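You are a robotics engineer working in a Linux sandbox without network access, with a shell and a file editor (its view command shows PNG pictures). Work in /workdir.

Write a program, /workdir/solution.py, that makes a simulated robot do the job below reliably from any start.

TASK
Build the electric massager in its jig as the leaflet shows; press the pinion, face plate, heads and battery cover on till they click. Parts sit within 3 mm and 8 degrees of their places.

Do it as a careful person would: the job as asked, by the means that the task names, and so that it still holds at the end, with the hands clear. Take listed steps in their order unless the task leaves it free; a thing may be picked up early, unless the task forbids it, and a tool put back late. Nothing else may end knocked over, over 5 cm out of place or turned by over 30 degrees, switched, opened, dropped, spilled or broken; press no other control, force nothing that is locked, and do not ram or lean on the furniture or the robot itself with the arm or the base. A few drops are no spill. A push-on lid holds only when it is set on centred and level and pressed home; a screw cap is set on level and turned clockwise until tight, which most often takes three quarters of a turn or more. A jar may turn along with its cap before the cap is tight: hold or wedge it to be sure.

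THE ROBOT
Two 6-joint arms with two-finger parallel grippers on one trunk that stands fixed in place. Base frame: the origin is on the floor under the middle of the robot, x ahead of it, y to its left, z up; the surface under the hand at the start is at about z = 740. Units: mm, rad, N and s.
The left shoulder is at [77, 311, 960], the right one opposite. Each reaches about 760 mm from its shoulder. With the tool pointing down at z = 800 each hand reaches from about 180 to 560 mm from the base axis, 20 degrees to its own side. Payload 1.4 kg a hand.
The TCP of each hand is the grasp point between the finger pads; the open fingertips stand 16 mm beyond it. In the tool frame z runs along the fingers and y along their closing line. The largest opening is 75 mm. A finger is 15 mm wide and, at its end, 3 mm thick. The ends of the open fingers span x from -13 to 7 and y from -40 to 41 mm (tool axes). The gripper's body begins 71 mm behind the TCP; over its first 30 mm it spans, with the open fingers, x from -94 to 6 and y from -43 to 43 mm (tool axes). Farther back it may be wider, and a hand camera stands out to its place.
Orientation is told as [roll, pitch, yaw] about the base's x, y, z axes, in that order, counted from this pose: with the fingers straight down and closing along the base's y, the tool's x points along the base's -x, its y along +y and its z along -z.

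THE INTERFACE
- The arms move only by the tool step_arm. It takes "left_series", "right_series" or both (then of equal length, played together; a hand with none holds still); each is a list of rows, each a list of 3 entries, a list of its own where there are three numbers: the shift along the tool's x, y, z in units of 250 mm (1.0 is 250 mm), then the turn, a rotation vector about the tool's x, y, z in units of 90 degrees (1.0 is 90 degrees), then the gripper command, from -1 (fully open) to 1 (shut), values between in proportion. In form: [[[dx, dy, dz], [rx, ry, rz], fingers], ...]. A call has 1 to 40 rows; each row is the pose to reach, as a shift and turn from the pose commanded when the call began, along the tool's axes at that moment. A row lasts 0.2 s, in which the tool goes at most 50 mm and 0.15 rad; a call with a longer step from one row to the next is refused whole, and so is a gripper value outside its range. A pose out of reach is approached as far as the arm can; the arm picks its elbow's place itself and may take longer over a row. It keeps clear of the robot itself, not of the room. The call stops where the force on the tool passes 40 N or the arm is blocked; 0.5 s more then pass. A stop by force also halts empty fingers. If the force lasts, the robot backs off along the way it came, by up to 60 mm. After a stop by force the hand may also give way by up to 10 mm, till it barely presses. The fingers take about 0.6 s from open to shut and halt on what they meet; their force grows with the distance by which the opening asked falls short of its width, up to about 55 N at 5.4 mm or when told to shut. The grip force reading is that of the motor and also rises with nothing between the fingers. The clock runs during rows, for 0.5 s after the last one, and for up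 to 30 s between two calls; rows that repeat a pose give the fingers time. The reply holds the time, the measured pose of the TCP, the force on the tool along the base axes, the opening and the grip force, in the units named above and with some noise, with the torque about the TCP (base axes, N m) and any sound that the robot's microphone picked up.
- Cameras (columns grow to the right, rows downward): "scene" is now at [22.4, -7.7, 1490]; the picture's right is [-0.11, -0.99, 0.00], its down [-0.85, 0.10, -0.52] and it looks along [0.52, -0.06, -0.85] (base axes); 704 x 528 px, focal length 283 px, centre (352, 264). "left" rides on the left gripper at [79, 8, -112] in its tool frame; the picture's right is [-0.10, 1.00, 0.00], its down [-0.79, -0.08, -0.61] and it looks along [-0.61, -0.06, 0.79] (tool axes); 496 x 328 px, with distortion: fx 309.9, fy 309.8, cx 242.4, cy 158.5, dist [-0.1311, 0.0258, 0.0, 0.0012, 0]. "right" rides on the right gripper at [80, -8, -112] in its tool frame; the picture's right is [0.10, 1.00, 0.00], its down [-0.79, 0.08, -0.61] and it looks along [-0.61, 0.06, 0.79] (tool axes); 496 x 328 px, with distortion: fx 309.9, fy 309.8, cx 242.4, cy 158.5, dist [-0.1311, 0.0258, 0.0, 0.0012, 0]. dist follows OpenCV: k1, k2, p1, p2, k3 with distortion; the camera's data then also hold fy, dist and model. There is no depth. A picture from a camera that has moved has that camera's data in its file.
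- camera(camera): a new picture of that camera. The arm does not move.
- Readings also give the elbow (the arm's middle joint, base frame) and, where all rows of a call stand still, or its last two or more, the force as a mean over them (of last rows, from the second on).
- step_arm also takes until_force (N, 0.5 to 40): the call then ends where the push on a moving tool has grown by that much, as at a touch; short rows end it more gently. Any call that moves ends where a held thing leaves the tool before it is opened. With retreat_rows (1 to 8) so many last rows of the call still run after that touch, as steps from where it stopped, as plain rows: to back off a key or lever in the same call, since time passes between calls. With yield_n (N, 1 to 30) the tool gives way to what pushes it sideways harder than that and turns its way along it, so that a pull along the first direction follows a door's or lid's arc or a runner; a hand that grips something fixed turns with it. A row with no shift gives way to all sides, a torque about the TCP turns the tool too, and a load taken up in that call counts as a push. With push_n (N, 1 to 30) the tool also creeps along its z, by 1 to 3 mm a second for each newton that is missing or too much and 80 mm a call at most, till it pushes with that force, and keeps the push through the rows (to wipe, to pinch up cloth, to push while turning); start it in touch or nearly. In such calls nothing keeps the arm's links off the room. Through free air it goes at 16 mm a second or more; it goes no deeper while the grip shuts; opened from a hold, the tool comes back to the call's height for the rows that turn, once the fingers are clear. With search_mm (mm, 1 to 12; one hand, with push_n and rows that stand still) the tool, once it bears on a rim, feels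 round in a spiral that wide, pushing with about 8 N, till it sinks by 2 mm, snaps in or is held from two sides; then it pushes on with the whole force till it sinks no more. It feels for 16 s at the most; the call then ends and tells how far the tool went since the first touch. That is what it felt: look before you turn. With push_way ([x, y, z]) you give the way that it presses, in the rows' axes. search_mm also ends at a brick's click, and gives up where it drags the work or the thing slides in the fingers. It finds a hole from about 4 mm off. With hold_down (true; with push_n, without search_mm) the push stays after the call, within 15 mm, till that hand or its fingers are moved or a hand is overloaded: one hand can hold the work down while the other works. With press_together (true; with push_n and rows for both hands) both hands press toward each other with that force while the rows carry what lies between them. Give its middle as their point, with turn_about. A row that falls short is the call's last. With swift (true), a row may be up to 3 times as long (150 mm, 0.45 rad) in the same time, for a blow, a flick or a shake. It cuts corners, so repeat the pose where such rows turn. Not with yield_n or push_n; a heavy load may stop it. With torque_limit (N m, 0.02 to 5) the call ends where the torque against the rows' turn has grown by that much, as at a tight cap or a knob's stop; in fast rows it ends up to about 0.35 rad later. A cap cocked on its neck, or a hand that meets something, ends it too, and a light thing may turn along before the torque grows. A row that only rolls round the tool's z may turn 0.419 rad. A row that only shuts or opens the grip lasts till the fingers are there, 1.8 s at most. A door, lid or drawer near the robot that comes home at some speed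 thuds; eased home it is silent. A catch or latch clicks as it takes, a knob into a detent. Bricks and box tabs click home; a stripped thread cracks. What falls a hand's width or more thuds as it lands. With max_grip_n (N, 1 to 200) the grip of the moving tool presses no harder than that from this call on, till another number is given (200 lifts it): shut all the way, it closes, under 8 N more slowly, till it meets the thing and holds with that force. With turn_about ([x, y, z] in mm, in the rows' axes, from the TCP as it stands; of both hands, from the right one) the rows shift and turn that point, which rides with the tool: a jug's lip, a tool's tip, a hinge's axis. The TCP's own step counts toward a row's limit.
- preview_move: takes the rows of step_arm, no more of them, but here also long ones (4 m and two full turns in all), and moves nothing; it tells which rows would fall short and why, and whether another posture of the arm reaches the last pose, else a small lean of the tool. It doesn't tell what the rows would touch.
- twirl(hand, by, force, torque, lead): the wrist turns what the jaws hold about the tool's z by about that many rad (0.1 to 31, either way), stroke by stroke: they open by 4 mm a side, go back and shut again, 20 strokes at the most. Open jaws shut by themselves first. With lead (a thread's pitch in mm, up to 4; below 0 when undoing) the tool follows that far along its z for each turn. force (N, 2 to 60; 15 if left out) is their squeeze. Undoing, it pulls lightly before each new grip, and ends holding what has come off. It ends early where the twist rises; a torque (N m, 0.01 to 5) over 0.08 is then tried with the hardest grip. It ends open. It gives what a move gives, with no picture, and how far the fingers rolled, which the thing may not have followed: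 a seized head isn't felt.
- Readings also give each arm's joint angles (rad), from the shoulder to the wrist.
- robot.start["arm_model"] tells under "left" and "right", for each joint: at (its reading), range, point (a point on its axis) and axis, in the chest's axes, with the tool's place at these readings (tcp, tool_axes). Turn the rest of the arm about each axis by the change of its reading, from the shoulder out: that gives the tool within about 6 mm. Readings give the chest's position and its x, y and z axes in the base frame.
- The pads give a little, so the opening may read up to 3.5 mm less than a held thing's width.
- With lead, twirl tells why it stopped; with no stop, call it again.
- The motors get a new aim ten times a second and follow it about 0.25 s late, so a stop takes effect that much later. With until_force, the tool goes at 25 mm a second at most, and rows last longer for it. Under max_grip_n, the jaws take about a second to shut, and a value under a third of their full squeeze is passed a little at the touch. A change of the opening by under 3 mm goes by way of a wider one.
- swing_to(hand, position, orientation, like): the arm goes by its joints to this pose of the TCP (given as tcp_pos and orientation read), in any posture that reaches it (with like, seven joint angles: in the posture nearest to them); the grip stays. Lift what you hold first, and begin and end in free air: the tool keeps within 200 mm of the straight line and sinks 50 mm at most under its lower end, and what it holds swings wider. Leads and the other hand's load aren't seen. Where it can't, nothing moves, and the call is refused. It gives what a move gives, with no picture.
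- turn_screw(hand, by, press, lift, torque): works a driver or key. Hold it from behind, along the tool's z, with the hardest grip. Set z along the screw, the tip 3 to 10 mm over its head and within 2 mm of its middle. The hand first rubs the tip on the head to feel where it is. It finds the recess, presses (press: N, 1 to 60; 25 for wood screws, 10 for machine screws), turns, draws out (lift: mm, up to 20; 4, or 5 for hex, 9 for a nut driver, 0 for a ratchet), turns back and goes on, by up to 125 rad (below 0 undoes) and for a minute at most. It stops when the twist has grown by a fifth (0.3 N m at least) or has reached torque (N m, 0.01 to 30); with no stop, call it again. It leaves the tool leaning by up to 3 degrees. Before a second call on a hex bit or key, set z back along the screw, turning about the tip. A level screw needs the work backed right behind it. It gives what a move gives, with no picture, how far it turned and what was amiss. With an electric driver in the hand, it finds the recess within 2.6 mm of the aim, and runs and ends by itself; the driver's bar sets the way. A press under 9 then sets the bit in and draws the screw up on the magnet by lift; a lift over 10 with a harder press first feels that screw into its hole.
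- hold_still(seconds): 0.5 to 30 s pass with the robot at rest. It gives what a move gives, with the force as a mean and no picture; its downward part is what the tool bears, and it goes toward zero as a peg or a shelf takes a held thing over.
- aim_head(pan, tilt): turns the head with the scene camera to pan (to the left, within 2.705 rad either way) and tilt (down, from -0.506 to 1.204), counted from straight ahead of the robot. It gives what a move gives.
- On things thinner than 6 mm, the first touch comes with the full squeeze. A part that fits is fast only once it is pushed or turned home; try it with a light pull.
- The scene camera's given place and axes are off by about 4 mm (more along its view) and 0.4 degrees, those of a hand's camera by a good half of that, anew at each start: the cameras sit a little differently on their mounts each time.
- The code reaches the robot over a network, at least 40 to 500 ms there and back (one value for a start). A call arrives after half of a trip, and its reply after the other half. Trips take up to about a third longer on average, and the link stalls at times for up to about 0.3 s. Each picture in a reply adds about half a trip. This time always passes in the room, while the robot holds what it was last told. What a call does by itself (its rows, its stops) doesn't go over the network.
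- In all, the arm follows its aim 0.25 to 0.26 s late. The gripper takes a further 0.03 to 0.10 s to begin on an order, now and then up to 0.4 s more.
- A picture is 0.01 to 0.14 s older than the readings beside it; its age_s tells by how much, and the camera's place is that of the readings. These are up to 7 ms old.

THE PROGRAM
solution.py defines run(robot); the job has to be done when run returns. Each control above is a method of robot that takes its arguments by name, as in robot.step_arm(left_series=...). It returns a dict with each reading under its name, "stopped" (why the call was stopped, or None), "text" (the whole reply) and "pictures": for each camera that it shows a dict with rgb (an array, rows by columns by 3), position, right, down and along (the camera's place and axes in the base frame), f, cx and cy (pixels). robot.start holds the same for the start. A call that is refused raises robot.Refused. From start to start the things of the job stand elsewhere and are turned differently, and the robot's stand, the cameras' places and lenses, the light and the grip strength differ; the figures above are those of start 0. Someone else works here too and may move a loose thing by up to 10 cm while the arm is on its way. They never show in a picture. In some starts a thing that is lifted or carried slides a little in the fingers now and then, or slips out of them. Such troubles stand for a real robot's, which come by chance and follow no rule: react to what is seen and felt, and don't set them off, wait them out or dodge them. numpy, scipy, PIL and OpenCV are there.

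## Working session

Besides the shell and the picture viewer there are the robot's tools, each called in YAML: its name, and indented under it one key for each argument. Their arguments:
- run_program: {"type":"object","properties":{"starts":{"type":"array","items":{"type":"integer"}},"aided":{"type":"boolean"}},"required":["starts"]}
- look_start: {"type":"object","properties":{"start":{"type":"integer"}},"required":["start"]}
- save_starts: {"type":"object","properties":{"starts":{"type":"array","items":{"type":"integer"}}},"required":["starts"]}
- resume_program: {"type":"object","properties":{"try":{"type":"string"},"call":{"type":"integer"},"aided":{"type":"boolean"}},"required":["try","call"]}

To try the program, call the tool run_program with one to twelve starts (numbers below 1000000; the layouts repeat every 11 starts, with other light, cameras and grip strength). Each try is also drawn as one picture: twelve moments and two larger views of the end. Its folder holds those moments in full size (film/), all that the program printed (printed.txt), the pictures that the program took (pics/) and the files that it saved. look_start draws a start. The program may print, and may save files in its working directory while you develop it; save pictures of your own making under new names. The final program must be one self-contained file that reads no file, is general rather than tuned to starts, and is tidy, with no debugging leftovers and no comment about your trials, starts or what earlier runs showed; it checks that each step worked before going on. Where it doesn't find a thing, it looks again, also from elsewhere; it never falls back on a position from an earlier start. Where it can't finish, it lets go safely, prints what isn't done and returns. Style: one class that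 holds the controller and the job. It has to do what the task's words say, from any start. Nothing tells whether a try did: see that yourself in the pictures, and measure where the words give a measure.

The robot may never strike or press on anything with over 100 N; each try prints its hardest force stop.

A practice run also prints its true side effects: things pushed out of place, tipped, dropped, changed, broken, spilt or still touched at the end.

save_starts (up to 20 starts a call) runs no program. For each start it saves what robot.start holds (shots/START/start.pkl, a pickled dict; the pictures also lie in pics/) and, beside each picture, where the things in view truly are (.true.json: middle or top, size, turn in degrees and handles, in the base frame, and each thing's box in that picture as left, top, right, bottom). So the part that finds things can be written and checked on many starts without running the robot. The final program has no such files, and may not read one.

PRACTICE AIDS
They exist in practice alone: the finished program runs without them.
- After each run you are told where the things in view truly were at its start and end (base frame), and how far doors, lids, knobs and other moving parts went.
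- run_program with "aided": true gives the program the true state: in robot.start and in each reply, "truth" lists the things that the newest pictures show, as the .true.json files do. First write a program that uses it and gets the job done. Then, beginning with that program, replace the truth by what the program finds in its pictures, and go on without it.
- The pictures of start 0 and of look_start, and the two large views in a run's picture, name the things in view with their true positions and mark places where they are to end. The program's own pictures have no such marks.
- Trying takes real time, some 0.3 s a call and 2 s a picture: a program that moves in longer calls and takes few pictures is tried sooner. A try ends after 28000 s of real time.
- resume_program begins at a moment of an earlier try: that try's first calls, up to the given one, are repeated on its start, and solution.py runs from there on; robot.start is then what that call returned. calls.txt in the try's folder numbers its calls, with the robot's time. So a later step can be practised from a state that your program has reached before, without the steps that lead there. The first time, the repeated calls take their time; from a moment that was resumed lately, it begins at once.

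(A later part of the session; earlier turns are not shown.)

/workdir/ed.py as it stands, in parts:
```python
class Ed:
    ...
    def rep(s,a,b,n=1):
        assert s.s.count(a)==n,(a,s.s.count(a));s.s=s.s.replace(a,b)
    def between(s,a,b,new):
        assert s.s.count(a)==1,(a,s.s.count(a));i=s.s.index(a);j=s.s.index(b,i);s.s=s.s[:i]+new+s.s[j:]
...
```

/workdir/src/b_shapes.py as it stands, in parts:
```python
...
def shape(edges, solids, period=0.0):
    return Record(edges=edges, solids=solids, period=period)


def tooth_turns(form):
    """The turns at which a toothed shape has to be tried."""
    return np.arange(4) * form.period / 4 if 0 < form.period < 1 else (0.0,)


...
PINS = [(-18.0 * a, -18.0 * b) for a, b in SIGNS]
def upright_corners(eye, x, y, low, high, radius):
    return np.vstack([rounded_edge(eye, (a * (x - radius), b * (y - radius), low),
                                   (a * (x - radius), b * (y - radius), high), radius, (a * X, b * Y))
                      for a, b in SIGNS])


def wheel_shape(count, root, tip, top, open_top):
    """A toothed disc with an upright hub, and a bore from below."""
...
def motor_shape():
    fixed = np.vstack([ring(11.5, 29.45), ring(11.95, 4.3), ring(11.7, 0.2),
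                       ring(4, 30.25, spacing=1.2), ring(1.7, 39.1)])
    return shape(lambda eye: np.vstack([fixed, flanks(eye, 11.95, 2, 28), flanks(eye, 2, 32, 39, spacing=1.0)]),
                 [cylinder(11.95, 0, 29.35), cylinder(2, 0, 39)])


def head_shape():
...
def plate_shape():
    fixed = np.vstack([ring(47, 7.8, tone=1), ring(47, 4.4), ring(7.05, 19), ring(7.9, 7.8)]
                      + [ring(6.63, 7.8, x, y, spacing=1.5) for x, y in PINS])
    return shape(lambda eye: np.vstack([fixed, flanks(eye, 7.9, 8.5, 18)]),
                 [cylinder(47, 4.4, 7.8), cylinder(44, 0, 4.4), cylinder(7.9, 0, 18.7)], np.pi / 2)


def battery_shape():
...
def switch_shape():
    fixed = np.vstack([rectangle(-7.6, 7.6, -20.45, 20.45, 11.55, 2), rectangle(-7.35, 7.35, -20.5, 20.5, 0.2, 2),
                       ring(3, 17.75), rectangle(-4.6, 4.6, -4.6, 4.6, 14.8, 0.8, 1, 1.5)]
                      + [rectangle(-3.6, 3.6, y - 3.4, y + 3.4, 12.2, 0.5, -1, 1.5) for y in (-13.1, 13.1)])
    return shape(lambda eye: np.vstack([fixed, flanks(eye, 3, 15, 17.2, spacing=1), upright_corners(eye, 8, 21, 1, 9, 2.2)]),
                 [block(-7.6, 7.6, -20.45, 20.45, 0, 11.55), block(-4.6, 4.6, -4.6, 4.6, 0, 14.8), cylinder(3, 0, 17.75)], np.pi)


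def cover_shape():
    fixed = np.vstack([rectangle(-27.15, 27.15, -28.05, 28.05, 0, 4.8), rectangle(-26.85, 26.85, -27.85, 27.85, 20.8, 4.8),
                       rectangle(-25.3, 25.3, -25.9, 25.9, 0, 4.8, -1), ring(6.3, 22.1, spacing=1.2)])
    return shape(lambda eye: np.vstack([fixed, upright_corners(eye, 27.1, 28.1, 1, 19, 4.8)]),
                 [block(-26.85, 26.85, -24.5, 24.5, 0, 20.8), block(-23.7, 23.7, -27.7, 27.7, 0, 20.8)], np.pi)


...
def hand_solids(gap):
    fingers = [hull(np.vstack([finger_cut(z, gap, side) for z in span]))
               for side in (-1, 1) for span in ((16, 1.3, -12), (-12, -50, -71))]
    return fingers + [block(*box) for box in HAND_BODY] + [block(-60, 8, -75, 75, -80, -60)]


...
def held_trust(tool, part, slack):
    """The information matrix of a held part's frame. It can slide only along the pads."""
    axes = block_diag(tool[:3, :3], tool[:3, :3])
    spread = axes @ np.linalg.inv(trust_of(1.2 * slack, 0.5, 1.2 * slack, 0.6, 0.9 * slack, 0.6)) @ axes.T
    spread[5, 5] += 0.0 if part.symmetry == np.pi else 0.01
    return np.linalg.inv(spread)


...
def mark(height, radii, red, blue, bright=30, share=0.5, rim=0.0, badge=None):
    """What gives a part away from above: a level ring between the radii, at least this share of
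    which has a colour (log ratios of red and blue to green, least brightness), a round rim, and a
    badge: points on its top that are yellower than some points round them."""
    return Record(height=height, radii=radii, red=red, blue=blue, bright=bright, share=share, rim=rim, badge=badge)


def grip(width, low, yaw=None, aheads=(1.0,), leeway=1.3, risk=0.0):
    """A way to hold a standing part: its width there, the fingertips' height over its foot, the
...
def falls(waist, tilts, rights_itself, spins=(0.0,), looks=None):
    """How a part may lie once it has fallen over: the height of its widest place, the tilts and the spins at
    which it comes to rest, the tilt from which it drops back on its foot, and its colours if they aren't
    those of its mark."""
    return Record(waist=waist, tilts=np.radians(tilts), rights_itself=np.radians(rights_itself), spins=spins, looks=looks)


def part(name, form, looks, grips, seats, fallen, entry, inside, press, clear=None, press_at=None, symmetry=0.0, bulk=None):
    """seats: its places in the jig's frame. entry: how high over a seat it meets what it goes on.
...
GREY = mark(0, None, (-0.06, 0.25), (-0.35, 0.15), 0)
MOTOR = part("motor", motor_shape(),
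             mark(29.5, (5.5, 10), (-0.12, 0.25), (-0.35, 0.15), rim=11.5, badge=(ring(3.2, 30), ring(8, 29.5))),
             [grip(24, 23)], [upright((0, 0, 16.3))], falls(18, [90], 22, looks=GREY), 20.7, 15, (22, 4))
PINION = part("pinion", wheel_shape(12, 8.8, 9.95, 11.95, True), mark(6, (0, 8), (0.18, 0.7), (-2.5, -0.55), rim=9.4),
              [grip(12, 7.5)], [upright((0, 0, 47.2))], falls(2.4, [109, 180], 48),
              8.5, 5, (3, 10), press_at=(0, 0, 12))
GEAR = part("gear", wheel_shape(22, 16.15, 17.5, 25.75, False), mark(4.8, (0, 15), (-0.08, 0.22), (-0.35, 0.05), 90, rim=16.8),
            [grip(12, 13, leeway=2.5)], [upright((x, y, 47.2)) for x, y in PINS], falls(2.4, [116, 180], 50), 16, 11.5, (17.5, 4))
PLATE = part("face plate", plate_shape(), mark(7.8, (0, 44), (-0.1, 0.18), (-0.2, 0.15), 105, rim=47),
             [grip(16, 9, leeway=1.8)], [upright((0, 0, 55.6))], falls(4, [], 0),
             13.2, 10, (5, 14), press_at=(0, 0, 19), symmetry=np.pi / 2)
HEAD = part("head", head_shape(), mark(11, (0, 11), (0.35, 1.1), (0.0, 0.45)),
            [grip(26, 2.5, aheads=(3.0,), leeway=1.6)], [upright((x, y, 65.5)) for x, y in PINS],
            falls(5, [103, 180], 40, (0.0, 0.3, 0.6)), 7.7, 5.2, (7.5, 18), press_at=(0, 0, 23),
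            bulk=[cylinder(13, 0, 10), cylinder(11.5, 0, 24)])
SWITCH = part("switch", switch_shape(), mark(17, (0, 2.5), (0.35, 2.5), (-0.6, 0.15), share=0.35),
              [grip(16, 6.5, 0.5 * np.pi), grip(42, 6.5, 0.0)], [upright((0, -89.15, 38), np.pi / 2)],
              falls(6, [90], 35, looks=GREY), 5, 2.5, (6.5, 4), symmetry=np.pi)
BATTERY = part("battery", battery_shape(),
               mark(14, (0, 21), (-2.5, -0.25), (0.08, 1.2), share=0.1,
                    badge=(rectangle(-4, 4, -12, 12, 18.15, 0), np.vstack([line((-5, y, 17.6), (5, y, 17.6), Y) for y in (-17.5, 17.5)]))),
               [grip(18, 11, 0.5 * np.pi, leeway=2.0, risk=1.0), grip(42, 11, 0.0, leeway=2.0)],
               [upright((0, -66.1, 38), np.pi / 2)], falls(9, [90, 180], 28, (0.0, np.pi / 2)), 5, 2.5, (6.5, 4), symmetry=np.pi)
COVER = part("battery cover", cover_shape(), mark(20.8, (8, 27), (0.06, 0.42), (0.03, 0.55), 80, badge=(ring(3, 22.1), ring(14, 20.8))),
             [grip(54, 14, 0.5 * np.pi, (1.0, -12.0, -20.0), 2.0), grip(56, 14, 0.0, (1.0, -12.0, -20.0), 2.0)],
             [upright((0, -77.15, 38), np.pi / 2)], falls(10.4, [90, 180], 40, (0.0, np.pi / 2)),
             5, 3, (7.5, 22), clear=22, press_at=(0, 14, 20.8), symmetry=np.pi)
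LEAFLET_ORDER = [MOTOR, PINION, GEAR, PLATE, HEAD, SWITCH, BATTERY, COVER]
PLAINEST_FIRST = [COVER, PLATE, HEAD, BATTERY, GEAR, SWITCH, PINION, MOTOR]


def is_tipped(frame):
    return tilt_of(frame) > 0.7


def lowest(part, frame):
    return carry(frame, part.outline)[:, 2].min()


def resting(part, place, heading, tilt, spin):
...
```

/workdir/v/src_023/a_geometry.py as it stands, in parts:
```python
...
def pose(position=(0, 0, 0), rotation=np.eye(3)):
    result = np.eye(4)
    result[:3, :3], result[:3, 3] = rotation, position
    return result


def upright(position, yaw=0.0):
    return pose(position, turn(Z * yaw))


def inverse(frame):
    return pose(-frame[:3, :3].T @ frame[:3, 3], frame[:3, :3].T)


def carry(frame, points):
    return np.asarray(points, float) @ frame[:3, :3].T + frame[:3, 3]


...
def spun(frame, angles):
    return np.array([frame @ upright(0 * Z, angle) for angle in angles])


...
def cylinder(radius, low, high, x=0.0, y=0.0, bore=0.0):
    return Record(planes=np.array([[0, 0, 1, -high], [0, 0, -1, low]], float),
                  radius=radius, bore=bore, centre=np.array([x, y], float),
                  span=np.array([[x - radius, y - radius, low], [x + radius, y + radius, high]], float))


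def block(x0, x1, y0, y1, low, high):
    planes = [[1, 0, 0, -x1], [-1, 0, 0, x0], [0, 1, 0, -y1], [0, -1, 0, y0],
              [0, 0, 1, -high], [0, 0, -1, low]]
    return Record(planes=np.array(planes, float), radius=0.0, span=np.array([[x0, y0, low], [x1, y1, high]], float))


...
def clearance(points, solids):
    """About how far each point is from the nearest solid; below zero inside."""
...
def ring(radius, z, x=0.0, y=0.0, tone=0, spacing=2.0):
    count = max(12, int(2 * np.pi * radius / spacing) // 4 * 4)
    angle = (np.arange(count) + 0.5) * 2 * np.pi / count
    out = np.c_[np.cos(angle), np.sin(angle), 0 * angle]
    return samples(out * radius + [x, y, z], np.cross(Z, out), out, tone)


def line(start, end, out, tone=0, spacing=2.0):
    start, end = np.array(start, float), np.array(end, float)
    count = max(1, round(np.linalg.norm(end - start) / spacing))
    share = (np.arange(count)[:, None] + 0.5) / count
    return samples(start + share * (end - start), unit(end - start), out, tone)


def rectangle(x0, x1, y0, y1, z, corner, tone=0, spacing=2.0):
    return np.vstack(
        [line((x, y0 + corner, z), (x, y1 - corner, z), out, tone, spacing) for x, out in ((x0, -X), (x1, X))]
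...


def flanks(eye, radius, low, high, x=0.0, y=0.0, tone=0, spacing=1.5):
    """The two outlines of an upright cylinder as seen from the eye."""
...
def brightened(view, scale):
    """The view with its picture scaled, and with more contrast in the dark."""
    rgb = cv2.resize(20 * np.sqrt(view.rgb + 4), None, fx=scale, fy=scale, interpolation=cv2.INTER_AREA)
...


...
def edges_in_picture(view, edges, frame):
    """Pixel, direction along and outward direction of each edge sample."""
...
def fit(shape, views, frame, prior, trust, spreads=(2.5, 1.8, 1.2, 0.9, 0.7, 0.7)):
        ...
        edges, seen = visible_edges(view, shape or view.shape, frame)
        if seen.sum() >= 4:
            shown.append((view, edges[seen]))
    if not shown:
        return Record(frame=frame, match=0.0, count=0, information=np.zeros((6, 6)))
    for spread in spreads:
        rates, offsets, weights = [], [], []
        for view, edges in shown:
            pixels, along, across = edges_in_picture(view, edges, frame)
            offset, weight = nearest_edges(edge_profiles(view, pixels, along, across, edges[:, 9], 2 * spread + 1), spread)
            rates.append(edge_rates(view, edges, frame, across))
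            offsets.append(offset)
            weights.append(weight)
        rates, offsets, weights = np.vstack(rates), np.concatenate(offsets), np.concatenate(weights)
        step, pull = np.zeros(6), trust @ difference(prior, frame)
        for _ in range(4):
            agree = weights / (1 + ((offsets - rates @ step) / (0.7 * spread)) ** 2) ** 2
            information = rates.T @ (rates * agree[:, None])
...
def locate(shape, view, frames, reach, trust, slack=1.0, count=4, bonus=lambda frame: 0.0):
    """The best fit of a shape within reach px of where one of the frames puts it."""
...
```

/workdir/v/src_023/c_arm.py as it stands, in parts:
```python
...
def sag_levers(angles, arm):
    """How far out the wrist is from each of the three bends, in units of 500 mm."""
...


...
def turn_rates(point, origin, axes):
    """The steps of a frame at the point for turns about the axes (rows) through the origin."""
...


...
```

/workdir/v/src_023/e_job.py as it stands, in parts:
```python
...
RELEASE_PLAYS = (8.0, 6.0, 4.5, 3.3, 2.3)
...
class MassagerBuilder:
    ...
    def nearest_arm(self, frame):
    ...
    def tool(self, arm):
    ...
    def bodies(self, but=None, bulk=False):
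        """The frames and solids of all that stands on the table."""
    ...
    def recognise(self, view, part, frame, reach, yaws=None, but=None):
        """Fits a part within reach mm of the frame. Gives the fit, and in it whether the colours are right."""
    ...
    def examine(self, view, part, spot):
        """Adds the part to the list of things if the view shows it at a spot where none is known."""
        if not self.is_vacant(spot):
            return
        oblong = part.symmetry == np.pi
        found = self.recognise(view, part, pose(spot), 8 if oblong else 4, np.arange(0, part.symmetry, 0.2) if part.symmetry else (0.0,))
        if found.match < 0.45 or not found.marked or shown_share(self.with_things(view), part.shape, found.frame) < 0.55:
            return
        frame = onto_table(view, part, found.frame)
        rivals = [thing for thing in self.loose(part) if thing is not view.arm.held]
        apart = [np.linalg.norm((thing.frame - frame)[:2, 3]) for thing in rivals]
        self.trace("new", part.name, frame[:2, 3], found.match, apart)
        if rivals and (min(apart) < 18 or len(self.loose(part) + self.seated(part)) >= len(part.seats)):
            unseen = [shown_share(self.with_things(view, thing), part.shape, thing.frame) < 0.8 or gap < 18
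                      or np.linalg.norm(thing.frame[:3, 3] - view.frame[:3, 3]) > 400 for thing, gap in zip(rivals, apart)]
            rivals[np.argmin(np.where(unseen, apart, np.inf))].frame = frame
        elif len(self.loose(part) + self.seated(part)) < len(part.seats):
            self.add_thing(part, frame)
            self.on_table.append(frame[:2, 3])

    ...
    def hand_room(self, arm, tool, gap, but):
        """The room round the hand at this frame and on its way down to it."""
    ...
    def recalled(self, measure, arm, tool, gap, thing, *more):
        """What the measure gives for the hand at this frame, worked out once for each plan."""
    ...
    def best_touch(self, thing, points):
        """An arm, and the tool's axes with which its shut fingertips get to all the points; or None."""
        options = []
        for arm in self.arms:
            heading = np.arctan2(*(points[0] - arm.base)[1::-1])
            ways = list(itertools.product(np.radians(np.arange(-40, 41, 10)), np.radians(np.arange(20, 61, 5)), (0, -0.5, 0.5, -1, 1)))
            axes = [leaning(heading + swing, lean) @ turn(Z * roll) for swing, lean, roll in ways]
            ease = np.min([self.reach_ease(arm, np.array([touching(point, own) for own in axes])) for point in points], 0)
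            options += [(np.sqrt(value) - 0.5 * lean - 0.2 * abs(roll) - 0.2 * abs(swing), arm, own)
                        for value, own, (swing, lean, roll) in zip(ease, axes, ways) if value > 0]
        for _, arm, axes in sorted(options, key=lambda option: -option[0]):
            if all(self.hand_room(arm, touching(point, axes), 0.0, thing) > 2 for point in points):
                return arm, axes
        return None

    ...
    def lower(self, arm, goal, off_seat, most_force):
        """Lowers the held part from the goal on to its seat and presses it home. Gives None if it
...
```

```bash
cd /workdir && awk 'length>128 {print FILENAME":"FNR": "$0}' src/*.py | grep -v "self.trace"
```

```text
src/b_shapes.py:114:                  [block(-7.6, 7.6, -20.45, 20.45, 0, 11.55), block(-4.6, 4.6, -4.6, 4.6, 0, 14.8), cylinder(3, 0, 17.75)], np.pi)
src/b_shapes.py:323:             [grip(12, 13, leeway=2.5)], [upright((x, y, 47.2)) for x, y in PINS], falls(2.4, [116, 180], 50), 16, 11.5, (17.5, 4))
src/b_shapes.py:336:                     badge=(rectangle(-4, 4, -12, 12, 18.15, 0), np.vstack([line((-5, y, 17.6), (5, y, 17.6), Y) for y in (-17.5, 17.5)]))),
src/b_shapes.py:338:                [upright((0, -66.1, 38), np.pi / 2)], falls(9, [90, 180], 28, (0.0, np.pi / 2)), 5, 2.5, (6.5, 4), symmetry=np.pi)
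src/b_shapes.py:339: COVER = part("battery cover", cover_shape(), mark(20.8, (8, 27), (0.06, 0.42), (0.03, 0.55), 80, badge=(ring(3, 22.1), ring(14, 20.8))),
src/c_arm.py:105:     return np.hstack([joints, joints[:, 1:4] * sag_levers(angles, arm), np.eye(6, 3), turn_rates(point, arm.base + arm.errors[9:12], np.eye(3)),
src/d_finding.py:141:     found = locate(part.shape, brightened(view, min(1.0, 16 / pixels)), frames, min(pixels + 4, 19), trust, count=12, bonus=bonus)
src/e_job.py:288:         return Record(**{**vars(arm.first_view), "frame": tool @ arm.mount, "blockers": [(tool, hand_solids(gap), 4.0)] + blockers})
src/e_job.py:384:         found = self.recognise(view, part, pose(spot), 8 if oblong else 4, np.arange(0, part.symmetry, 0.2) if part.symmetry else (0.0,))
src/e_job.py:610:                 merit -= max(0, 155 - self.recalled(self.jig_shown, arm, goals[end] @ grasp, hold.width, thing, goals[end])) / 40
src/e_job.py:612:                 best = Record(arm=arm, thing=thing, seated=seated, hold=hold, grasp=grasp, source=source, goal=goals[end], merit=merit)
src/e_job.py:643:         free = np.min([clearance(carry(inverse(frame), spots + 4 * Z), solids) for frame, solids in self.bodies(thing, True)], 0)
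src/e_job.py:650:         stretch = sum(np.abs(np.linalg.norm((spots - self.nearest_arm(frame).base)[:, :2], axis=1) - 440) for frame in (thing.frame, seat))
src/e_job.py:684:         for other in sorted(others, key=lambda other: np.linalg.norm((other.frame - thing.frame)[:2, 3]) + 60 * other.relays)[:2]:
src/e_job.py:695:             ways = list(itertools.product(np.radians(np.arange(-40, 41, 10)), np.radians(np.arange(20, 61, 5)), (0, -0.5, 0.5, -1, 1)))
src/e_job.py:811:         first = locate(part.shape, seen, spun(view.tool @ thing.in_tool, tooth_turns(part.shape)), 10, held_trust(view.tool, part, 3.0))
src/e_job.py:857:             swept = self.lower(arm, goal, lambda: (offset @ self.tool(arm) @ thing.in_tool - seat)[:3, 3], 14 + 4 * (tries // 2))
src/e_job.py:897:         play = next((play for play in RELEASE_PLAYS if self.hand_room(arm, tool, round(width + play, 1), thing) > 2), RELEASE_PLAYS[-1])
```

```bash
cd /workdir && python3 - <<'EOF'
from ed import Ed
with Ed('a_geometry.py') as e:
    e.rep('''    pixels, along, across = edges_in_picture(view, edges, frame)
    steps = np.arange(-round(reach), round(reach) + 1.0)''','''    pixels, _, across = edges_in_picture(view, edges, frame)
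    steps = np.arange(-round(reach), round(reach) + 1.0)''')
with Ed('b_shapes.py') as e:
    e.rep('''    return shape(lambda eye: np.vstack([fixed, flanks(eye, 3, 15, 17.2, spacing=1), upright_corners(eye, 8, 21, 1, 9, 2.2)]),
                 [block(-7.6, 7.6, -20.45, 20.45, 0, 11.55), block(-4.6, 4.6, -4.6, 4.6, 0, 14.8), cylinder(3, 0, 17.75)], np.pi)''',
'''    solids = [block(-7.6, 7.6, -20.45, 20.45, 0, 11.55), block(-4.6, 4.6, -4.6, 4.6, 0, 14.8), cylinder(3, 0, 17.75)]
    return shape(lambda eye: np.vstack([fixed, flanks(eye, 3, 15, 17.2, spacing=1), upright_corners(eye, 8, 21, 1, 9, 2.2)]),
                 solids, np.pi)''')
    e.between('MOTOR = part("motor"','LEAFLET_ORDER = ','''MOTOR = part("motor", motor_shape(),
             mark(29.5, (5.5, 10), (-0.12, 0.25), (-0.35, 0.15), rim=11.5, badge=(ring(3.2, 30), ring(8, 29.5))),
             [grip(24, 23)], [upright((0, 0, 16.3))], falls(18, [90], 22, looks=GREY),
             entry=20.7, inside=15, press=(22, 4))
PINION = part("pinion", wheel_shape(12, 8.8, 9.95, 11.95, True),
              mark(6, (0, 8), (0.18, 0.7), (-2.5, -0.55), rim=9.4),
              [grip(12, 7.5)], [upright((0, 0, 47.2))], falls(2.4, [109, 180], 48),
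              entry=8.5, inside=5, press=(3, 10), press_at=(0, 0, 12))
GEAR = part("gear", wheel_shape(22, 16.15, 17.5, 25.75, False),
            mark(4.8, (0, 15), (-0.08, 0.22), (-0.35, 0.05), 90, rim=16.8),
            [grip(12, 13, leeway=2.5)], [upright((x, y, 47.2)) for x, y in PINS], falls(2.4, [116, 180], 50),
            entry=16, inside=11.5, press=(17.5, 4))
PLATE = part("face plate", plate_shape(),
             mark(7.8, (0, 44), (-0.1, 0.18), (-0.2, 0.15), 105, rim=47),
             [grip(16, 9, leeway=1.8)], [upright((0, 0, 55.6))], falls(4, [], 0),
             entry=13.2, inside=10, press=(5, 14), press_at=(0, 0, 19), symmetry=np.pi / 2)
HEAD = part("head", head_shape(),
            mark(11, (0, 11), (0.35, 1.1), (0.0, 0.45)),
            [grip(26, 2.5, aheads=(3.0,), leeway=1.6)], [upright((x, y, 65.5)) for x, y in PINS],
            falls(5, [103, 180], 40, (0.0, 0.3, 0.6)),
            entry=7.7, inside=5.2, press=(7.5, 18), press_at=(0, 0, 23), bulk=[cylinder(13, 0, 10), cylinder(11.5, 0, 24)])
SWITCH = part("switch", switch_shape(),
              mark(17, (0, 2.5), (0.35, 2.5), (-0.6, 0.15), share=0.35),
              [grip(16, 6.5, np.pi / 2), grip(42, 6.5, 0.0)], [upright((0, -89.15, 38), np.pi / 2)],
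              falls(6, [90], 35, looks=GREY),
              entry=5, inside=2.5, press=(6.5, 4), symmetry=np.pi)
BATTERY = part("battery", battery_shape(),
               mark(14, (0, 21), (-2.5, -0.25), (0.08, 1.2), share=0.1,
                    badge=(rectangle(-4, 4, -12, 12, 18.15, 0),
                           np.vstack([line((-5, y, 17.6), (5, y, 17.6), Y) for y in (-17.5, 17.5)]))),
               [grip(18, 11, np.pi / 2, leeway=2.0, risk=1.0), grip(42, 11, 0.0, leeway=2.0)],
               [upright((0, -66.1, 38), np.pi / 2)], falls(9, [90, 180], 28, (0.0, np.pi / 2)),
               entry=5, inside=2.5, press=(6.5, 4), symmetry=np.pi)
COVER = part("battery cover", cover_shape(),
             mark(20.8, (8, 27), (0.06, 0.42), (0.03, 0.55), 80, badge=(ring(3, 22.1), ring(14, 20.8))),
             [grip(54, 14, np.pi / 2, (1.0, -12.0, -20.0), 2.0), grip(56, 14, 0.0, (1.0, -12.0, -20.0), 2.0)],
             [upright((0, -77.15, 38), np.pi / 2)], falls(10.4, [90, 180], 40, (0.0, np.pi / 2)),
             entry=5, inside=3, press=(7.5, 22), clear=22, press_at=(0, 14, 20.8), symmetry=np.pi)
''')
with Ed('c_arm.py') as e:
    e.rep('''    return np.hstack([joints, joints[:, 1:4] * sag_levers(angles, arm), np.eye(6, 3), turn_rates(point, arm.base + arm.errors[9:12], np.eye(3)),
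''','''    return np.hstack([joints, joints[:, 1:4] * sag_levers(angles, arm),
                      np.eye(6, 3), turn_rates(point, arm.base + arm.errors[9:12], np.eye(3)),
''')
with Ed('d_finding.py') as e:
    e.rep('''    found = locate(part.shape, brightened(view, min(1.0, 16 / pixels)), frames, min(pixels + 4, 19), trust, count=12, bonus=bonus)
''','''    coarse = brightened(view, min(1.0, 16 / pixels))
    found = locate(part.shape, coarse, frames, min(pixels + 4, 19), trust, count=12, bonus=bonus)
''')
with Ed('e_job.py') as e:
    e.rep('''        return Record(**{**vars(arm.first_view), "frame": tool @ arm.mount, "blockers": [(tool, hand_solids(gap), 4.0)] + blockers})
''','''        blockers = [(tool, hand_solids(gap), 4.0)] + blockers
        return Record(**{**vars(arm.first_view), "frame": tool @ arm.mount, "blockers": blockers})
''')
    e.rep('''        oblong = part.symmetry == np.pi
        found = self.recognise(view, part, pose(spot), 8 if oblong else 4, np.arange(0, part.symmetry, 0.2) if part.symmetry else (0.0,))
''','''        yaws = np.arange(0, part.symmetry, 0.2) if part.symmetry else (0.0,)
        found = self.recognise(view, part, pose(spot), 8 if part.symmetry == np.pi else 4, yaws)
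''')
    e.rep('''                merit -= max(0, 155 - self.recalled(self.jig_shown, arm, goals[end] @ grasp, hold.width, thing, goals[end])) / 40
''','''                shown = self.recalled(self.jig_shown, arm, goals[end] @ grasp, hold.width, thing, goals[end])
                merit -= max(0, 155 - shown) / 40
''')
    e.rep('''hold=hold, grasp=grasp, source=source, goal=goals[end], merit=merit)
''','''hold=hold, grasp=grasp,
                              source=source, goal=goals[end], merit=merit)
''')
    e.rep('''        free = np.min([clearance(carry(inverse(frame), spots + 4 * Z), solids) for frame, solids in self.bodies(thing, True)], 0)
        free -= thing.part.radius
''','''        gaps = [clearance(carry(inverse(frame), spots + 4 * Z), solids) for frame, solids in self.bodies(thing, True)]
        free = np.min(gaps, 0) - thing.part.radius
''')
    e.rep('''        stretch = sum(np.abs(np.linalg.norm((spots - self.nearest_arm(frame).base)[:, :2], axis=1) - 440) for frame in (thing.frame, seat))
''','''        bases = [self.nearest_arm(frame).base for frame in (thing.frame, seat)]
        stretch = sum(np.abs(np.linalg.norm((spots - base)[:, :2], axis=1) - 440) for base in bases)
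''')
    e.rep('''        for other in sorted(others, key=lambda other: np.linalg.norm((other.frame - thing.frame)[:2, 3]) + 60 * other.relays)[:2]:
''','''        others.sort(key=lambda other: np.linalg.norm((other.frame - thing.frame)[:2, 3]) + 60 * other.relays)
        for other in others[:2]:
''')
    e.rep('''        options = []
        for arm in self.arms:
            heading = np.arctan2(*(points[0] - arm.base)[1::-1])
            ways = list(itertools.product(np.radians(np.arange(-40, 41, 10)), np.radians(np.arange(20, 61, 5)), (0, -0.5, 0.5, -1, 1)))
''','''        swings, leans = np.radians(np.arange(-40, 41, 10)), np.radians(np.arange(20, 61, 5))
        ways, options = list(itertools.product(swings, leans, (0, -0.5, 0.5, -1, 1))), []
        for arm in self.arms:
            heading = np.arctan2(*(points[0] - arm.base)[1::-1])
''')
    e.rep('''        first = locate(part.shape, seen, spun(view.tool @ thing.in_tool, tooth_turns(part.shape)), 10, held_trust(view.tool, part, 3.0))
''','''        starts = spun(view.tool @ thing.in_tool, tooth_turns(part.shape))
        first = locate(part.shape, seen, starts, 10, held_trust(view.tool, part, 3.0))
''')
    e.rep('''            swept = self.lower(arm, goal, lambda: (offset @ self.tool(arm) @ thing.in_tool - seat)[:3, 3], 14 + 4 * (tries // 2))
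''','''            most_force = 14 + 4 * (tries // 2)
            swept = self.lower(arm, goal, lambda: (offset @ self.tool(arm) @ thing.in_tool - seat)[:3, 3], most_force)
''')
    e.rep('''        play = next((play for play in RELEASE_PLAYS if self.hand_room(arm, tool, round(width + play, 1), thing) > 2), RELEASE_PLAYS[-1])
''','''        roomy = (play for play in RELEASE_PLAYS if self.hand_room(arm, tool, round(width + play, 1), thing) > 2)
        play = next(roomy, RELEASE_PLAYS[-1])
''')
EOF
OMP_NUM_THREADS=1 timeout 500 python3 tplan.py 1 | cut -c1-900; python3 build.py && cp solution.py v/final_024.py && rm -rf v/src_024 && cp -r src v/src_024
```

```text
== 1 |; motor r w24 L30 y40 r15/2 s511 m2.3; inion r w12 L44 y70 r3/5 s497 m2.2; gear l w12 L30 y-0 r15/5 s521 m2.9; gear r w12 L30 y30 r15/5 s463 m2.9; gear l w12 L25 y10 r15/5 s569 m3.0; gear l w12 L40 y-10 r11/5 s503 m2.4; plate r w16 L40 y30 r11/4 s252 m2.5; head l w26 L35 y10 r5/5 s317 m2.8; head l w26 L35 y-70 r5/5 s249 m2.6; head r w26 L35 y-10 r5/5 s532 m2.7; head r w26 L35 y50 r5/4 s424 m2.8; witch r w16 L25 y-0 r9/2 s357 m2.4; ttery>[410 -20] l w42 L30 y28 r13/14 s0 m2.8; ttery r w42 L35 y90 r13/7 s264 m2.8; cover r w56 L35 y90 r15/9 s177 m2.8 8.2
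2147 lines; longest 128
```

run_program:
  starts: [66,67,68,69,70,71,72,73,74,75,76]

```text
start 66: the program ran to its end; ended at 821 s after 370 calls; force stops 0; side effects: none; picture: runs/024_start66/film.png
truly, at the start (base frame, mm): small motor middle [628.0, 167.0, 760.0], turned -177.0 degrees; nylon gear middle [495.0, 313.0, 753.0], turned 103.0 degrees; nylon gear middle [556.0, 179.0, 753.0], turned 162.0 degrees; nylon gear middle [383.0, 51.0, 753.0], turned 90.0 degrees; nylon gear middle [503.0, 389.0, 753.0], turned -75.0 degrees; battery pack middle [462.0, 242.0, 749.0], turned 163.0 degrees; switch module middle [430.0, 409.0, 749.0], turned 44.0 degrees; brass pinion middle [632.0, 309.0, 746.0], turned -24.0 degrees; face plate middle [581.0, -172.0, 749.0], turned -36.0 degrees; massage head middle [546.0, -290.0, 752.0], turned 109.0 degrees; massage head middle [330.0, -326.0, 752.0], turned 51.0 degrees; massage head middle [354.0, -263.0, 752.0], turned 100.0 degrees; massage head middle [602.0, -304.0, 752.0], turned -68.0 degrees; battery cover middle [413.0, -169.0, 751.0], turned -2.0 degrees
truly, at the end (base frame, mm): battery pack middle [540.0, -51.0, 787.0], turned 89.0 degrees; switch module middle [540.0, -74.0, 787.0], turned -91.0 degrees; face plate middle [541.0, 15.0, 806.0], turned -1.0 degrees; massage head middle [559.0, 33.0, 818.0], turned 110.0 degrees; massage head middle [523.0, -3.0, 818.0], turned 21.0 degrees; massage head middle [559.0, -3.0, 818.0], turned 83.0 degrees; massage head middle [523.0, 33.0, 818.0], turned -18.0 degrees; battery cover middle [540.0, -62.0, 789.0], turned 90.0 degrees
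The massager is built.

start 67: the program ran to its end; ended at 748 s after 313 calls; force stops 0; side effects: none; picture: runs/024_start67/film.png
truly, at the start (base frame, mm): small motor middle [406.0, -184.0, 760.0], turned 175.0 degrees; nylon gear middle [456.0, -37.0, 753.0], turned -66.0 degrees; nylon gear middle [701.0, 357.0, 753.0], turned -75.0 degrees; nylon gear middle [560.0, -174.0, 753.0], turned -28.0 degrees; nylon gear middle [554.0, 330.0, 753.0], turned -123.0 degrees; battery pack middle [619.0, 259.0, 749.0], turned 28.0 degrees; switch module middle [455.0, 57.0, 749.0], turned 99.0 degrees; brass pinion middle [648.0, -20.0, 746.0], turned -29.0 degrees; face plate middle [687.0, -244.0, 749.0], turned 80.0 degrees; massage head middle [435.0, -111.0, 752.0], turned -164.0 degrees; massage head middle [398.0, 38.0, 752.0], turned 78.0 degrees; massage head middle [499.0, -127.0, 752.0], turned -148.0 degrees; massage head middle [469.0, -239.0, 752.0], turned -167.0 degrees; battery cover middle [503.0, -360.0, 751.0], turned -51.0 degrees; massager housing middle [540.0, -14.0, 775.0], turned -90.0 degrees
truly, at the end (base frame, mm): battery pack middle [540.0, -51.0, 787.0], turned 89.0 degrees; switch module middle [540.0, -74.0, 787.0], turned 89.0 degrees; face plate middle [541.0, 15.0, 806.0], turned 89.0 degrees; massage head middle [559.0, 33.0, 818.0], turned -175.0 degrees; massage head middle [558.0, -3.0, 818.0], turned -38.0 degrees; massage head middle [523.0, 34.0, 818.0], turned 122.0 degrees; massage head middle [523.0, -2.0, 818.0], turned -138.0 degrees; battery cover middle [540.0, -62.0, 789.0], turned 90.0 degrees
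The massager is built.

start 68: the program ran to its end; ended at 535 s after 203 calls; force stops 1, the hardest at 40 N; side effects: none; picture: runs/024_start68/film.png
truly, at the start (base frame, mm): small motor middle [524.0, 222.0, 760.0], turned -76.0 degrees; nylon gear middle [736.0, 376.0, 753.0], turned 104.0 degrees; nylon gear middle [587.0, 309.0, 753.0], turned 170.0 degrees; nylon gear middle [385.0, 62.0, 753.0], turned -16.0 degrees; nylon gear middle [441.0, 270.0, 753.0], turned -8.0 degrees; battery pack middle [509.0, -53.0, 749.0], turned -65.0 degrees; brass pinion middle [699.0, 185.0, 746.0], turned -21.0 degrees; face plate middle [650.0, -95.0, 749.0], turned 134.0 degrees; massage head middle [382.0, -15.0, 752.0], turned -8.0 degrees; massage head middle [546.0, -152.0, 752.0], turned 136.0 degrees; massage head middle [479.0, -120.0, 752.0], turned 33.0 degrees; massage head middle [464.0, 4.0, 752.0], turned 166.0 degrees; battery cover middle [496.0, -286.0, 751.0], turned 23.0 degrees; massager housing middle [590.0, 86.0, 775.0], turned -90.0 degrees
truly, at the end (base frame, mm): nylon gear middle [738.0, 376.0, 753.0], turned 104.0 degrees; nylon gear middle [572.0, 133.0, 800.0], turned 169.0 degrees; nylon gear middle [609.0, 132.0, 800.0], turned 15.0 degrees; nylon gear middle [609.0, 97.0, 800.0], turned 21.0 degrees; battery pack middle [509.0, -53.0, 749.0], turned -65.0 degrees; switch module middle [650.0, 485.0, 749.0], turned 12.0 degrees; brass pinion middle [591.0, 114.0, 793.0], turned -33.0 degrees; face plate middle [650.0, -95.0, 749.0], turned 134.0 degrees; massage head middle [382.0, -15.0, 752.0], turned -8.0 degrees; massage head middle [546.0, -152.0, 752.0], turned 136.0 degrees; massage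 head middle [479.0, -120.0, 752.0], turned 33.0 degrees; massage head middle [464.0, 4.0, 752.0], turned 166.0 degrees; battery cover middle [496.0, -286.0, 751.0], turned 23.0 degrees; leaflet middle [892.0, 176.0, 873.0], turned -93.0 degrees; massager housing middle [590.0, 86.0, 775.0], turned -90.0 degrees
Not fitted: gear, face plate, head, head, head, head, switch, battery, battery cover.

start 69: the program ran to its end; ended at 882 s after 379 calls; force stops 0; side effects: none; picture: runs/024_start69/film.png
truly, at the start (base frame, mm): small motor middle [393.0, 194.0, 760.0], turned -154.0 degrees; nylon gear middle [637.0, 159.0, 753.0], turned -103.0 degrees; nylon gear middle [626.0, 246.0, 753.0], turned 131.0 degrees; nylon gear middle [476.0, 73.0, 753.0], turned 165.0 degrees; nylon gear middle [469.0, 14.0, 753.0], turned 57.0 degrees; battery pack middle [449.0, 195.0, 749.0], turned 27.0 degrees; switch module middle [703.0, 248.0, 749.0], turned -164.0 degrees; brass pinion middle [654.0, 412.0, 746.0], turned 161.0 degrees; face plate middle [770.0, -198.0, 749.0], turned 93.0 degrees; massage head middle [475.0, -51.0, 752.0], turned 20.0 degrees; massage head middle [395.0, -31.0, 752.0], turned 123.0 degrees; massage head middle [553.0, -319.0, 752.0], turned -111.0 degrees; massage head middle [499.0, -107.0, 752.0], turned 72.0 degrees; battery cover middle [473.0, -313.0, 751.0], turned -63.0 degrees; massager housing middle [590.0, -14.0, 775.0], turned -90.0 degrees
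truly, at the end (base frame, mm): battery pack middle [590.0, -53.0, 787.0], turned 90.0 degrees; switch module middle [590.0, -76.0, 787.0], turned 90.0 degrees; face plate middle [590.0, 13.0, 806.0], turned 90.0 degrees; massage head middle [572.0, 31.0, 818.0], turned 70.0 degrees; massage head middle [608.0, 31.0, 818.0], turned 104.0 degrees; massage head middle [608.0, -5.0, 818.0], turned -102.0 degrees; massage head middle [572.0, -5.0, 818.0], turned 64.0 degrees; battery cover middle [590.0, -63.0, 789.0], turned -90.0 degrees
The massager is built.

start 70: the program ran to its end; ended at 967 s after 420 calls; force stops 0; side effects: none; picture: runs/024_start70/film.png
truly, at the start (base frame, mm): small motor middle [661.0, 34.0, 760.0], turned 110.0 degrees; nylon gear middle [526.0, -151.0, 753.0], turned 8.0 degrees; nylon gear middle [539.0, 29.0, 753.0], turned 129.0 degrees; nylon gear middle [301.0, -253.0, 753.0], turned 154.0 degrees; nylon gear middle [451.0, 124.0, 753.0], turned -122.0 degrees; battery pack middle [353.0, -26.0, 749.0], turned -113.0 degrees; switch module middle [678.0, -50.0, 749.0], turned -155.0 degrees; brass pinion middle [354.0, -242.0, 746.0], turned -124.0 degrees; face plate middle [520.0, -546.0, 749.0], turned 175.0 degrees; massage head middle [440.0, -162.0, 752.0], turned -147.0 degrees; massage head middle [383.0, -194.0, 752.0], turned -61.0 degrees; massage head middle [584.0, -346.0, 752.0], turned -75.0 degrees; battery cover middle [546.0, -659.0, 751.0], turned 122.0 degrees; massager housing middle [440.0, -314.0, 775.0], turned -90.0 degrees; scrap tray middle [410.0, 635.0, 760.0], turned -90.0 degrees; leaflet middle [733.0, -349.0, 873.0], turned -85.0 degrees
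truly, at the end (base frame, mm): small motor middle [440.0, -285.0, 776.0], turned 21.0 degrees; nylon gear middle [458.0, -267.0, 800.0], turned -12.0 degrees; nylon gear middle [422.0, -302.0, 800.0], turned 80.0 degrees; nylon gear middle [422.0, -266.0, 800.0], turned -132.0 degrees; battery pack middle [439.0, -350.0, 787.0], turned -90.0 degrees; switch module middle [440.0, -373.0, 787.0], turned -91.0 degrees; face plate middle [440.0, -285.0, 806.0], turned -91.0 degrees; massage head middle [422.0, -266.0, 818.0], turned 122.0 degrees; massage head middle [457.0, -303.0, 818.0], turned 139.0 degrees; massage head middle [457.0, -267.0, 818.0], turned -76.0 degrees; massage head middle [422.0, -302.0, 818.0], turned 0.0 degrees; battery cover middle [440.0, -362.0, 789.0], turned -90.0 degrees; massager housing middle [440.0, -313.0, 775.0], turned -90.0 degrees
The massager is built.

start 71: the program ran to its end; ended at 777 s after 339 calls; force stops 0; side effects: none; picture: runs/024_start71/film.png
truly, at the start (base frame, mm): small motor middle [339.0, 237.0, 760.0], turned 174.0 degrees; nylon gear middle [582.0, 188.0, 753.0], turned -72.0 degrees; nylon gear middle [403.0, 51.0, 753.0], turned 41.0 degrees; nylon gear middle [562.0, 115.0, 753.0], turned 101.0 degrees; nylon gear middle [635.0, 249.0, 753.0], turned -180.0 degrees; battery pack middle [410.0, 197.0, 749.0], turned -165.0 degrees; face plate middle [381.0, -118.0, 749.0], turned 149.0 degrees; massage head middle [428.0, -398.0, 752.0], turned 9.0 degrees; massage head middle [580.0, -362.0, 752.0], turned -9.0 degrees; massage head middle [463.0, -295.0, 752.0], turned 98.0 degrees; massage head middle [462.0, 60.0, 752.0], turned -50.0 degrees; battery cover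 middle [394.0, -273.0, 751.0], turned -102.0 degrees; massager housing middle [540.0, -64.0, 775.0], turned -90.0 degrees
truly, at the end (base frame, mm): switch module middle [540.0, -124.0, 787.0], turned -91.0 degrees; face plate middle [540.0, -35.0, 806.0], turned 89.0 degrees; massage head middle [523.0, -17.0, 818.0], turned 68.0 degrees; massage head middle [523.0, -53.0, 818.0], turned -9.0 degrees; massage head middle [558.0, -53.0, 818.0], turned 117.0 degrees; massage head middle [558.0, -17.0, 818.0], turned -109.0 degrees; battery cover middle [540.0, -112.0, 789.0], turned -90.0 degrees
The massager is built.

start 72: the program ran to its end; ended at 774 s after 365 calls; force stops 1, the hardest at 40 N; side effects: none; picture: runs/024_start72/film.png
truly, at the start (base frame, mm): small motor middle [570.0, 105.0, 760.0], turned -58.0 degrees; nylon gear middle [673.0, 39.0, 753.0], turned 91.0 degrees; nylon gear middle [593.0, 249.0, 753.0], turned 11.0 degrees; nylon gear middle [505.0, 370.0, 753.0], turned -166.0 degrees; nylon gear middle [431.0, 111.0, 753.0], turned -163.0 degrees; battery pack middle [635.0, -26.0, 749.0], turned -60.0 degrees; switch module middle [460.0, 180.0, 749.0], turned -151.0 degrees; brass pinion middle [672.0, 178.0, 746.0], turned 81.0 degrees; face plate middle [362.0, -289.0, 749.0], turned 102.0 degrees; massage head middle [461.0, 13.0, 752.0], turned 169.0 degrees; massage head middle [442.0, -87.0, 752.0], turned 102.0 degrees; massage head middle [647.0, -110.0, 752.0], turned 104.0 degrees; massage head middle [549.0, -227.0, 752.0], turned -70.0 degrees; battery cover middle [380.0, -398.0, 751.0], turned -156.0 degrees; massager housing middle [540.0, -64.0, 775.0], turned -90.0 degrees
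truly, at the end (base frame, mm): nylon gear middle [522.0, -54.0, 800.0], turned 91.0 degrees; nylon gear middle [522.0, -18.0, 800.0], turned -39.0 degrees; nylon gear middle [558.0, -55.0, 800.0], turned -136.0 degrees; battery pack middle [540.0, -102.0, 787.0], turned 89.0 degrees; face plate middle [540.0, -37.0, 806.0], turned 179.0 degrees; massage head middle [558.0, -55.0, 818.0], turned 109.0 degrees; massage head middle [558.0, -19.0, 819.0], turned 91.0 degrees; massage head middle [522.0, -54.0, 818.0], turned 134.0 degrees; massage head middle [522.0, -18.0, 819.0], turned -80.0 degrees; battery cover middle [540.0, -114.0, 789.0], turned -90.0 degrees
The massager is built.

start 73: the program ran to its end; ended at 717 s after 352 calls; force stops 1, the hardest at 40 N; side effects: none; picture: runs/024_start73/film.png
truly, at the start (base frame, mm): small motor middle [381.0, 58.0, 760.0], turned -34.0 degrees; nylon gear middle [598.0, 112.0, 753.0], turned 113.0 degrees; nylon gear middle [474.0, 88.0, 753.0], turned -77.0 degrees; nylon gear middle [476.0, 305.0, 753.0], turned 115.0 degrees; nylon gear middle [410.0, 116.0, 753.0], turned -48.0 degrees; battery pack middle [406.0, -38.0, 749.0], turned 118.0 degrees; switch module middle [503.0, 1.0, 749.0], turned -116.0 degrees; brass pinion middle [595.0, -2.0, 746.0], turned -50.0 degrees; face plate middle [422.0, -191.0, 749.0], turned 88.0 degrees; massage head middle [563.0, -239.0, 752.0], turned -51.0 degrees; massage head middle [527.0, -532.0, 752.0], turned -117.0 degrees; massage head middle [589.0, -339.0, 752.0], turned 64.0 degrees; massage head middle [523.0, -375.0, 752.0], turned -10.0 degrees; battery cover middle [371.0, -494.0, 751.0], turned -96.0 degrees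; massager housing middle [540.0, -114.0, 775.0], turned -90.0 degrees
truly, at the end (base frame, mm): nylon gear middle [523.0, -67.0, 800.0], turned 123.0 degrees; nylon gear middle [558.0, -104.0, 800.0], turned -97.0 degrees; nylon gear middle [523.0, -103.0, 800.0], turned 144.0 degrees; nylon gear middle [559.0, -67.0, 800.0], turned -58.0 degrees; brass pinion middle [541.0, -85.0, 793.0], turned -76.0 degrees; face plate middle [541.0, -85.0, 806.0], turned 179.0 degrees; massage head middle [559.0, -68.0, 818.0], turned -51.0 degrees; massage head middle [523.0, -103.0, 818.0], turned -8.0 degrees; massage head middle [558.0, -104.0, 819.0], turned 54.0 degrees; massage head middle [523.0, -67.0, 818.0], turned -9.0 degrees; battery cover middle [540.0, -162.0, 789.0], turned 90.0 degrees
The massager is built.

start 74: the program ran to its end; ended at 725 s after 323 calls; force stops 0; side effects: none; picture: runs/024_start74/film.png
truly, at the start (base frame, mm): small motor middle [339.0, 141.0, 760.0], turned 173.0 degrees; nylon gear middle [367.0, 283.0, 753.0], turned 111.0 degrees; nylon gear middle [459.0, 206.0, 753.0], turned -37.0 degrees; nylon gear middle [454.0, 116.0, 753.0], turned -1.0 degrees; nylon gear middle [652.0, 97.0, 753.0], turned 83.0 degrees; switch module middle [540.0, 232.0, 749.0], turned 44.0 degrees; brass pinion middle [453.0, -60.0, 746.0], turned 170.0 degrees; face plate middle [601.0, -199.0, 749.0], turned -102.0 degrees; massage head middle [672.0, -72.0, 752.0], turned 72.0 degrees; massage head middle [408.0, -307.0, 752.0], turned -95.0 degrees; massage head middle [632.0, -3.0, 752.0], turned -174.0 degrees; massage head middle [393.0, 136.0, 752.0], turned -121.0 degrees; battery cover middle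 [384.0, -140.0, 751.0], turned -135.0 degrees; massager housing middle [540.0, 36.0, 775.0], turned -90.0 degrees
truly, at the end (base frame, mm): battery pack middle [540.0, -1.0, 787.0], turned -90.0 degrees; face plate middle [541.0, 65.0, 806.0], turned -91.0 degrees; massage head middle [523.0, 47.0, 818.0], turned 92.0 degrees; massage head middle [559.0, 47.0, 818.0], turned -76.0 degrees; massage head middle [523.0, 83.0, 818.0], turned 169.0 degrees; massage head middle [559.0, 83.0, 818.0], turned -68.0 degrees; battery cover middle [540.0, -12.0, 789.0], turned -90.0 degrees
The massager is built.

start 75: the program ran to its end; ended at 1247 s after 493 calls; force stops 0; side effects: none; picture: runs/024_start75/film.png
truly, at the start (base frame, mm): small motor middle [483.0, 294.0, 760.0], turned 92.0 degrees; nylon gear middle [557.0, 368.0, 753.0], turned 163.0 degrees; nylon gear middle [295.0, 185.0, 753.0], turned -8.0 degrees; nylon gear middle [434.0, 351.0, 753.0], turned 157.0 degrees; nylon gear middle [352.0, 270.0, 753.0], turned 120.0 degrees; battery pack middle [287.0, 116.0, 749.0], turned -1.0 degrees; switch module middle [302.0, 428.0, 749.0], turned -28.0 degrees; brass pinion middle [408.0, 198.0, 746.0], turned -176.0 degrees; face plate middle [551.0, -83.0, 749.0], turned 174.0 degrees; massage head middle [360.0, 124.0, 752.0], turned 118.0 degrees; massage head middle [324.0, 42.0, 752.0], turned -30.0 degrees; massage head middle [572.0, 148.0, 752.0], turned 173.0 degrees; massage head middle [562.0, -183.0, 752.0], turned 162.0 degrees; battery cover middle [569.0, -296.0, 751.0], turned -75.0 degrees; massager housing middle [490.0, 86.0, 775.0], turned -90.0 degrees
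truly, at the end (base frame, mm): battery pack middle [490.0, 49.0, 787.0], turned 90.0 degrees; switch module middle [490.0, 26.0, 787.0], turned -90.0 degrees; face plate middle [491.0, 115.0, 806.0], turned 180.0 degrees; massage head middle [474.0, 133.0, 818.0], turned 147.0 degrees; massage head middle [509.0, 133.0, 818.0], turned 70.0 degrees; massage head middle [509.0, 97.0, 818.0], turned 100.0 degrees; massage head middle [473.0, 98.0, 818.0], turned 152.0 degrees; battery cover middle [332.0, 0.0, 751.0], turned 56.0 degrees; massager housing middle [491.0, 87.0, 775.0], turned -91.0 degrees
Not fitted: battery cover.

start 76: the program ran to its end; ended at 747 s after 337 calls; force stops 0; side effects: none; picture: runs/024_start76/film.png
truly, at the start (base frame, mm): small motor middle [303.0, 247.0, 760.0], turned 115.0 degrees; nylon gear middle [584.0, 251.0, 753.0], turned -109.0 degrees; nylon gear middle [675.0, 473.0, 753.0], turned 14.0 degrees; nylon gear middle [334.0, 313.0, 753.0], turned -177.0 degrees; nylon gear middle [523.0, 301.0, 753.0], turned -131.0 degrees; battery pack middle [583.0, 141.0, 749.0], turned 178.0 degrees; switch module middle [404.0, 394.0, 749.0], turned -150.0 degrees; brass pinion middle [579.0, 350.0, 746.0], turned -142.0 degrees; face plate middle [497.0, -78.0, 749.0], turned -175.0 degrees; massage head middle [375.0, 188.0, 752.0], turned -137.0 degrees; massage head middle [396.0, -48.0, 752.0], turned -164.0 degrees; massage head middle [428.0, 205.0, 752.0], turned 114.0 degrees; massage head middle [404.0, -241.0, 752.0], turned -167.0 degrees; battery cover middle [474.0, -220.0, 751.0], turned 13.0 degrees; massager housing middle [490.0, 86.0, 775.0], turned -90.0 degrees
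truly, at the end (base frame, mm): battery pack middle [490.0, 48.0, 787.0], turned -90.0 degrees; switch module middle [490.0, 26.0, 787.0], turned -90.0 degrees; face plate middle [490.0, 115.0, 806.0], turned -90.0 degrees; massage head middle [509.0, 96.0, 819.0], turned -176.0 degrees; massage head middle [509.0, 132.0, 818.0], turned -174.0 degrees; massage head middle [473.0, 133.0, 818.0], turned 54.0 degrees; massage head middle [473.0, 97.0, 819.0], turned -158.0 degrees; battery cover middle [490.0, 38.0, 789.0], turned 90.0 degrees; massager housing middle [490.0, 86.0, 775.0], turned -90.0 degrees
The massager is built.
```

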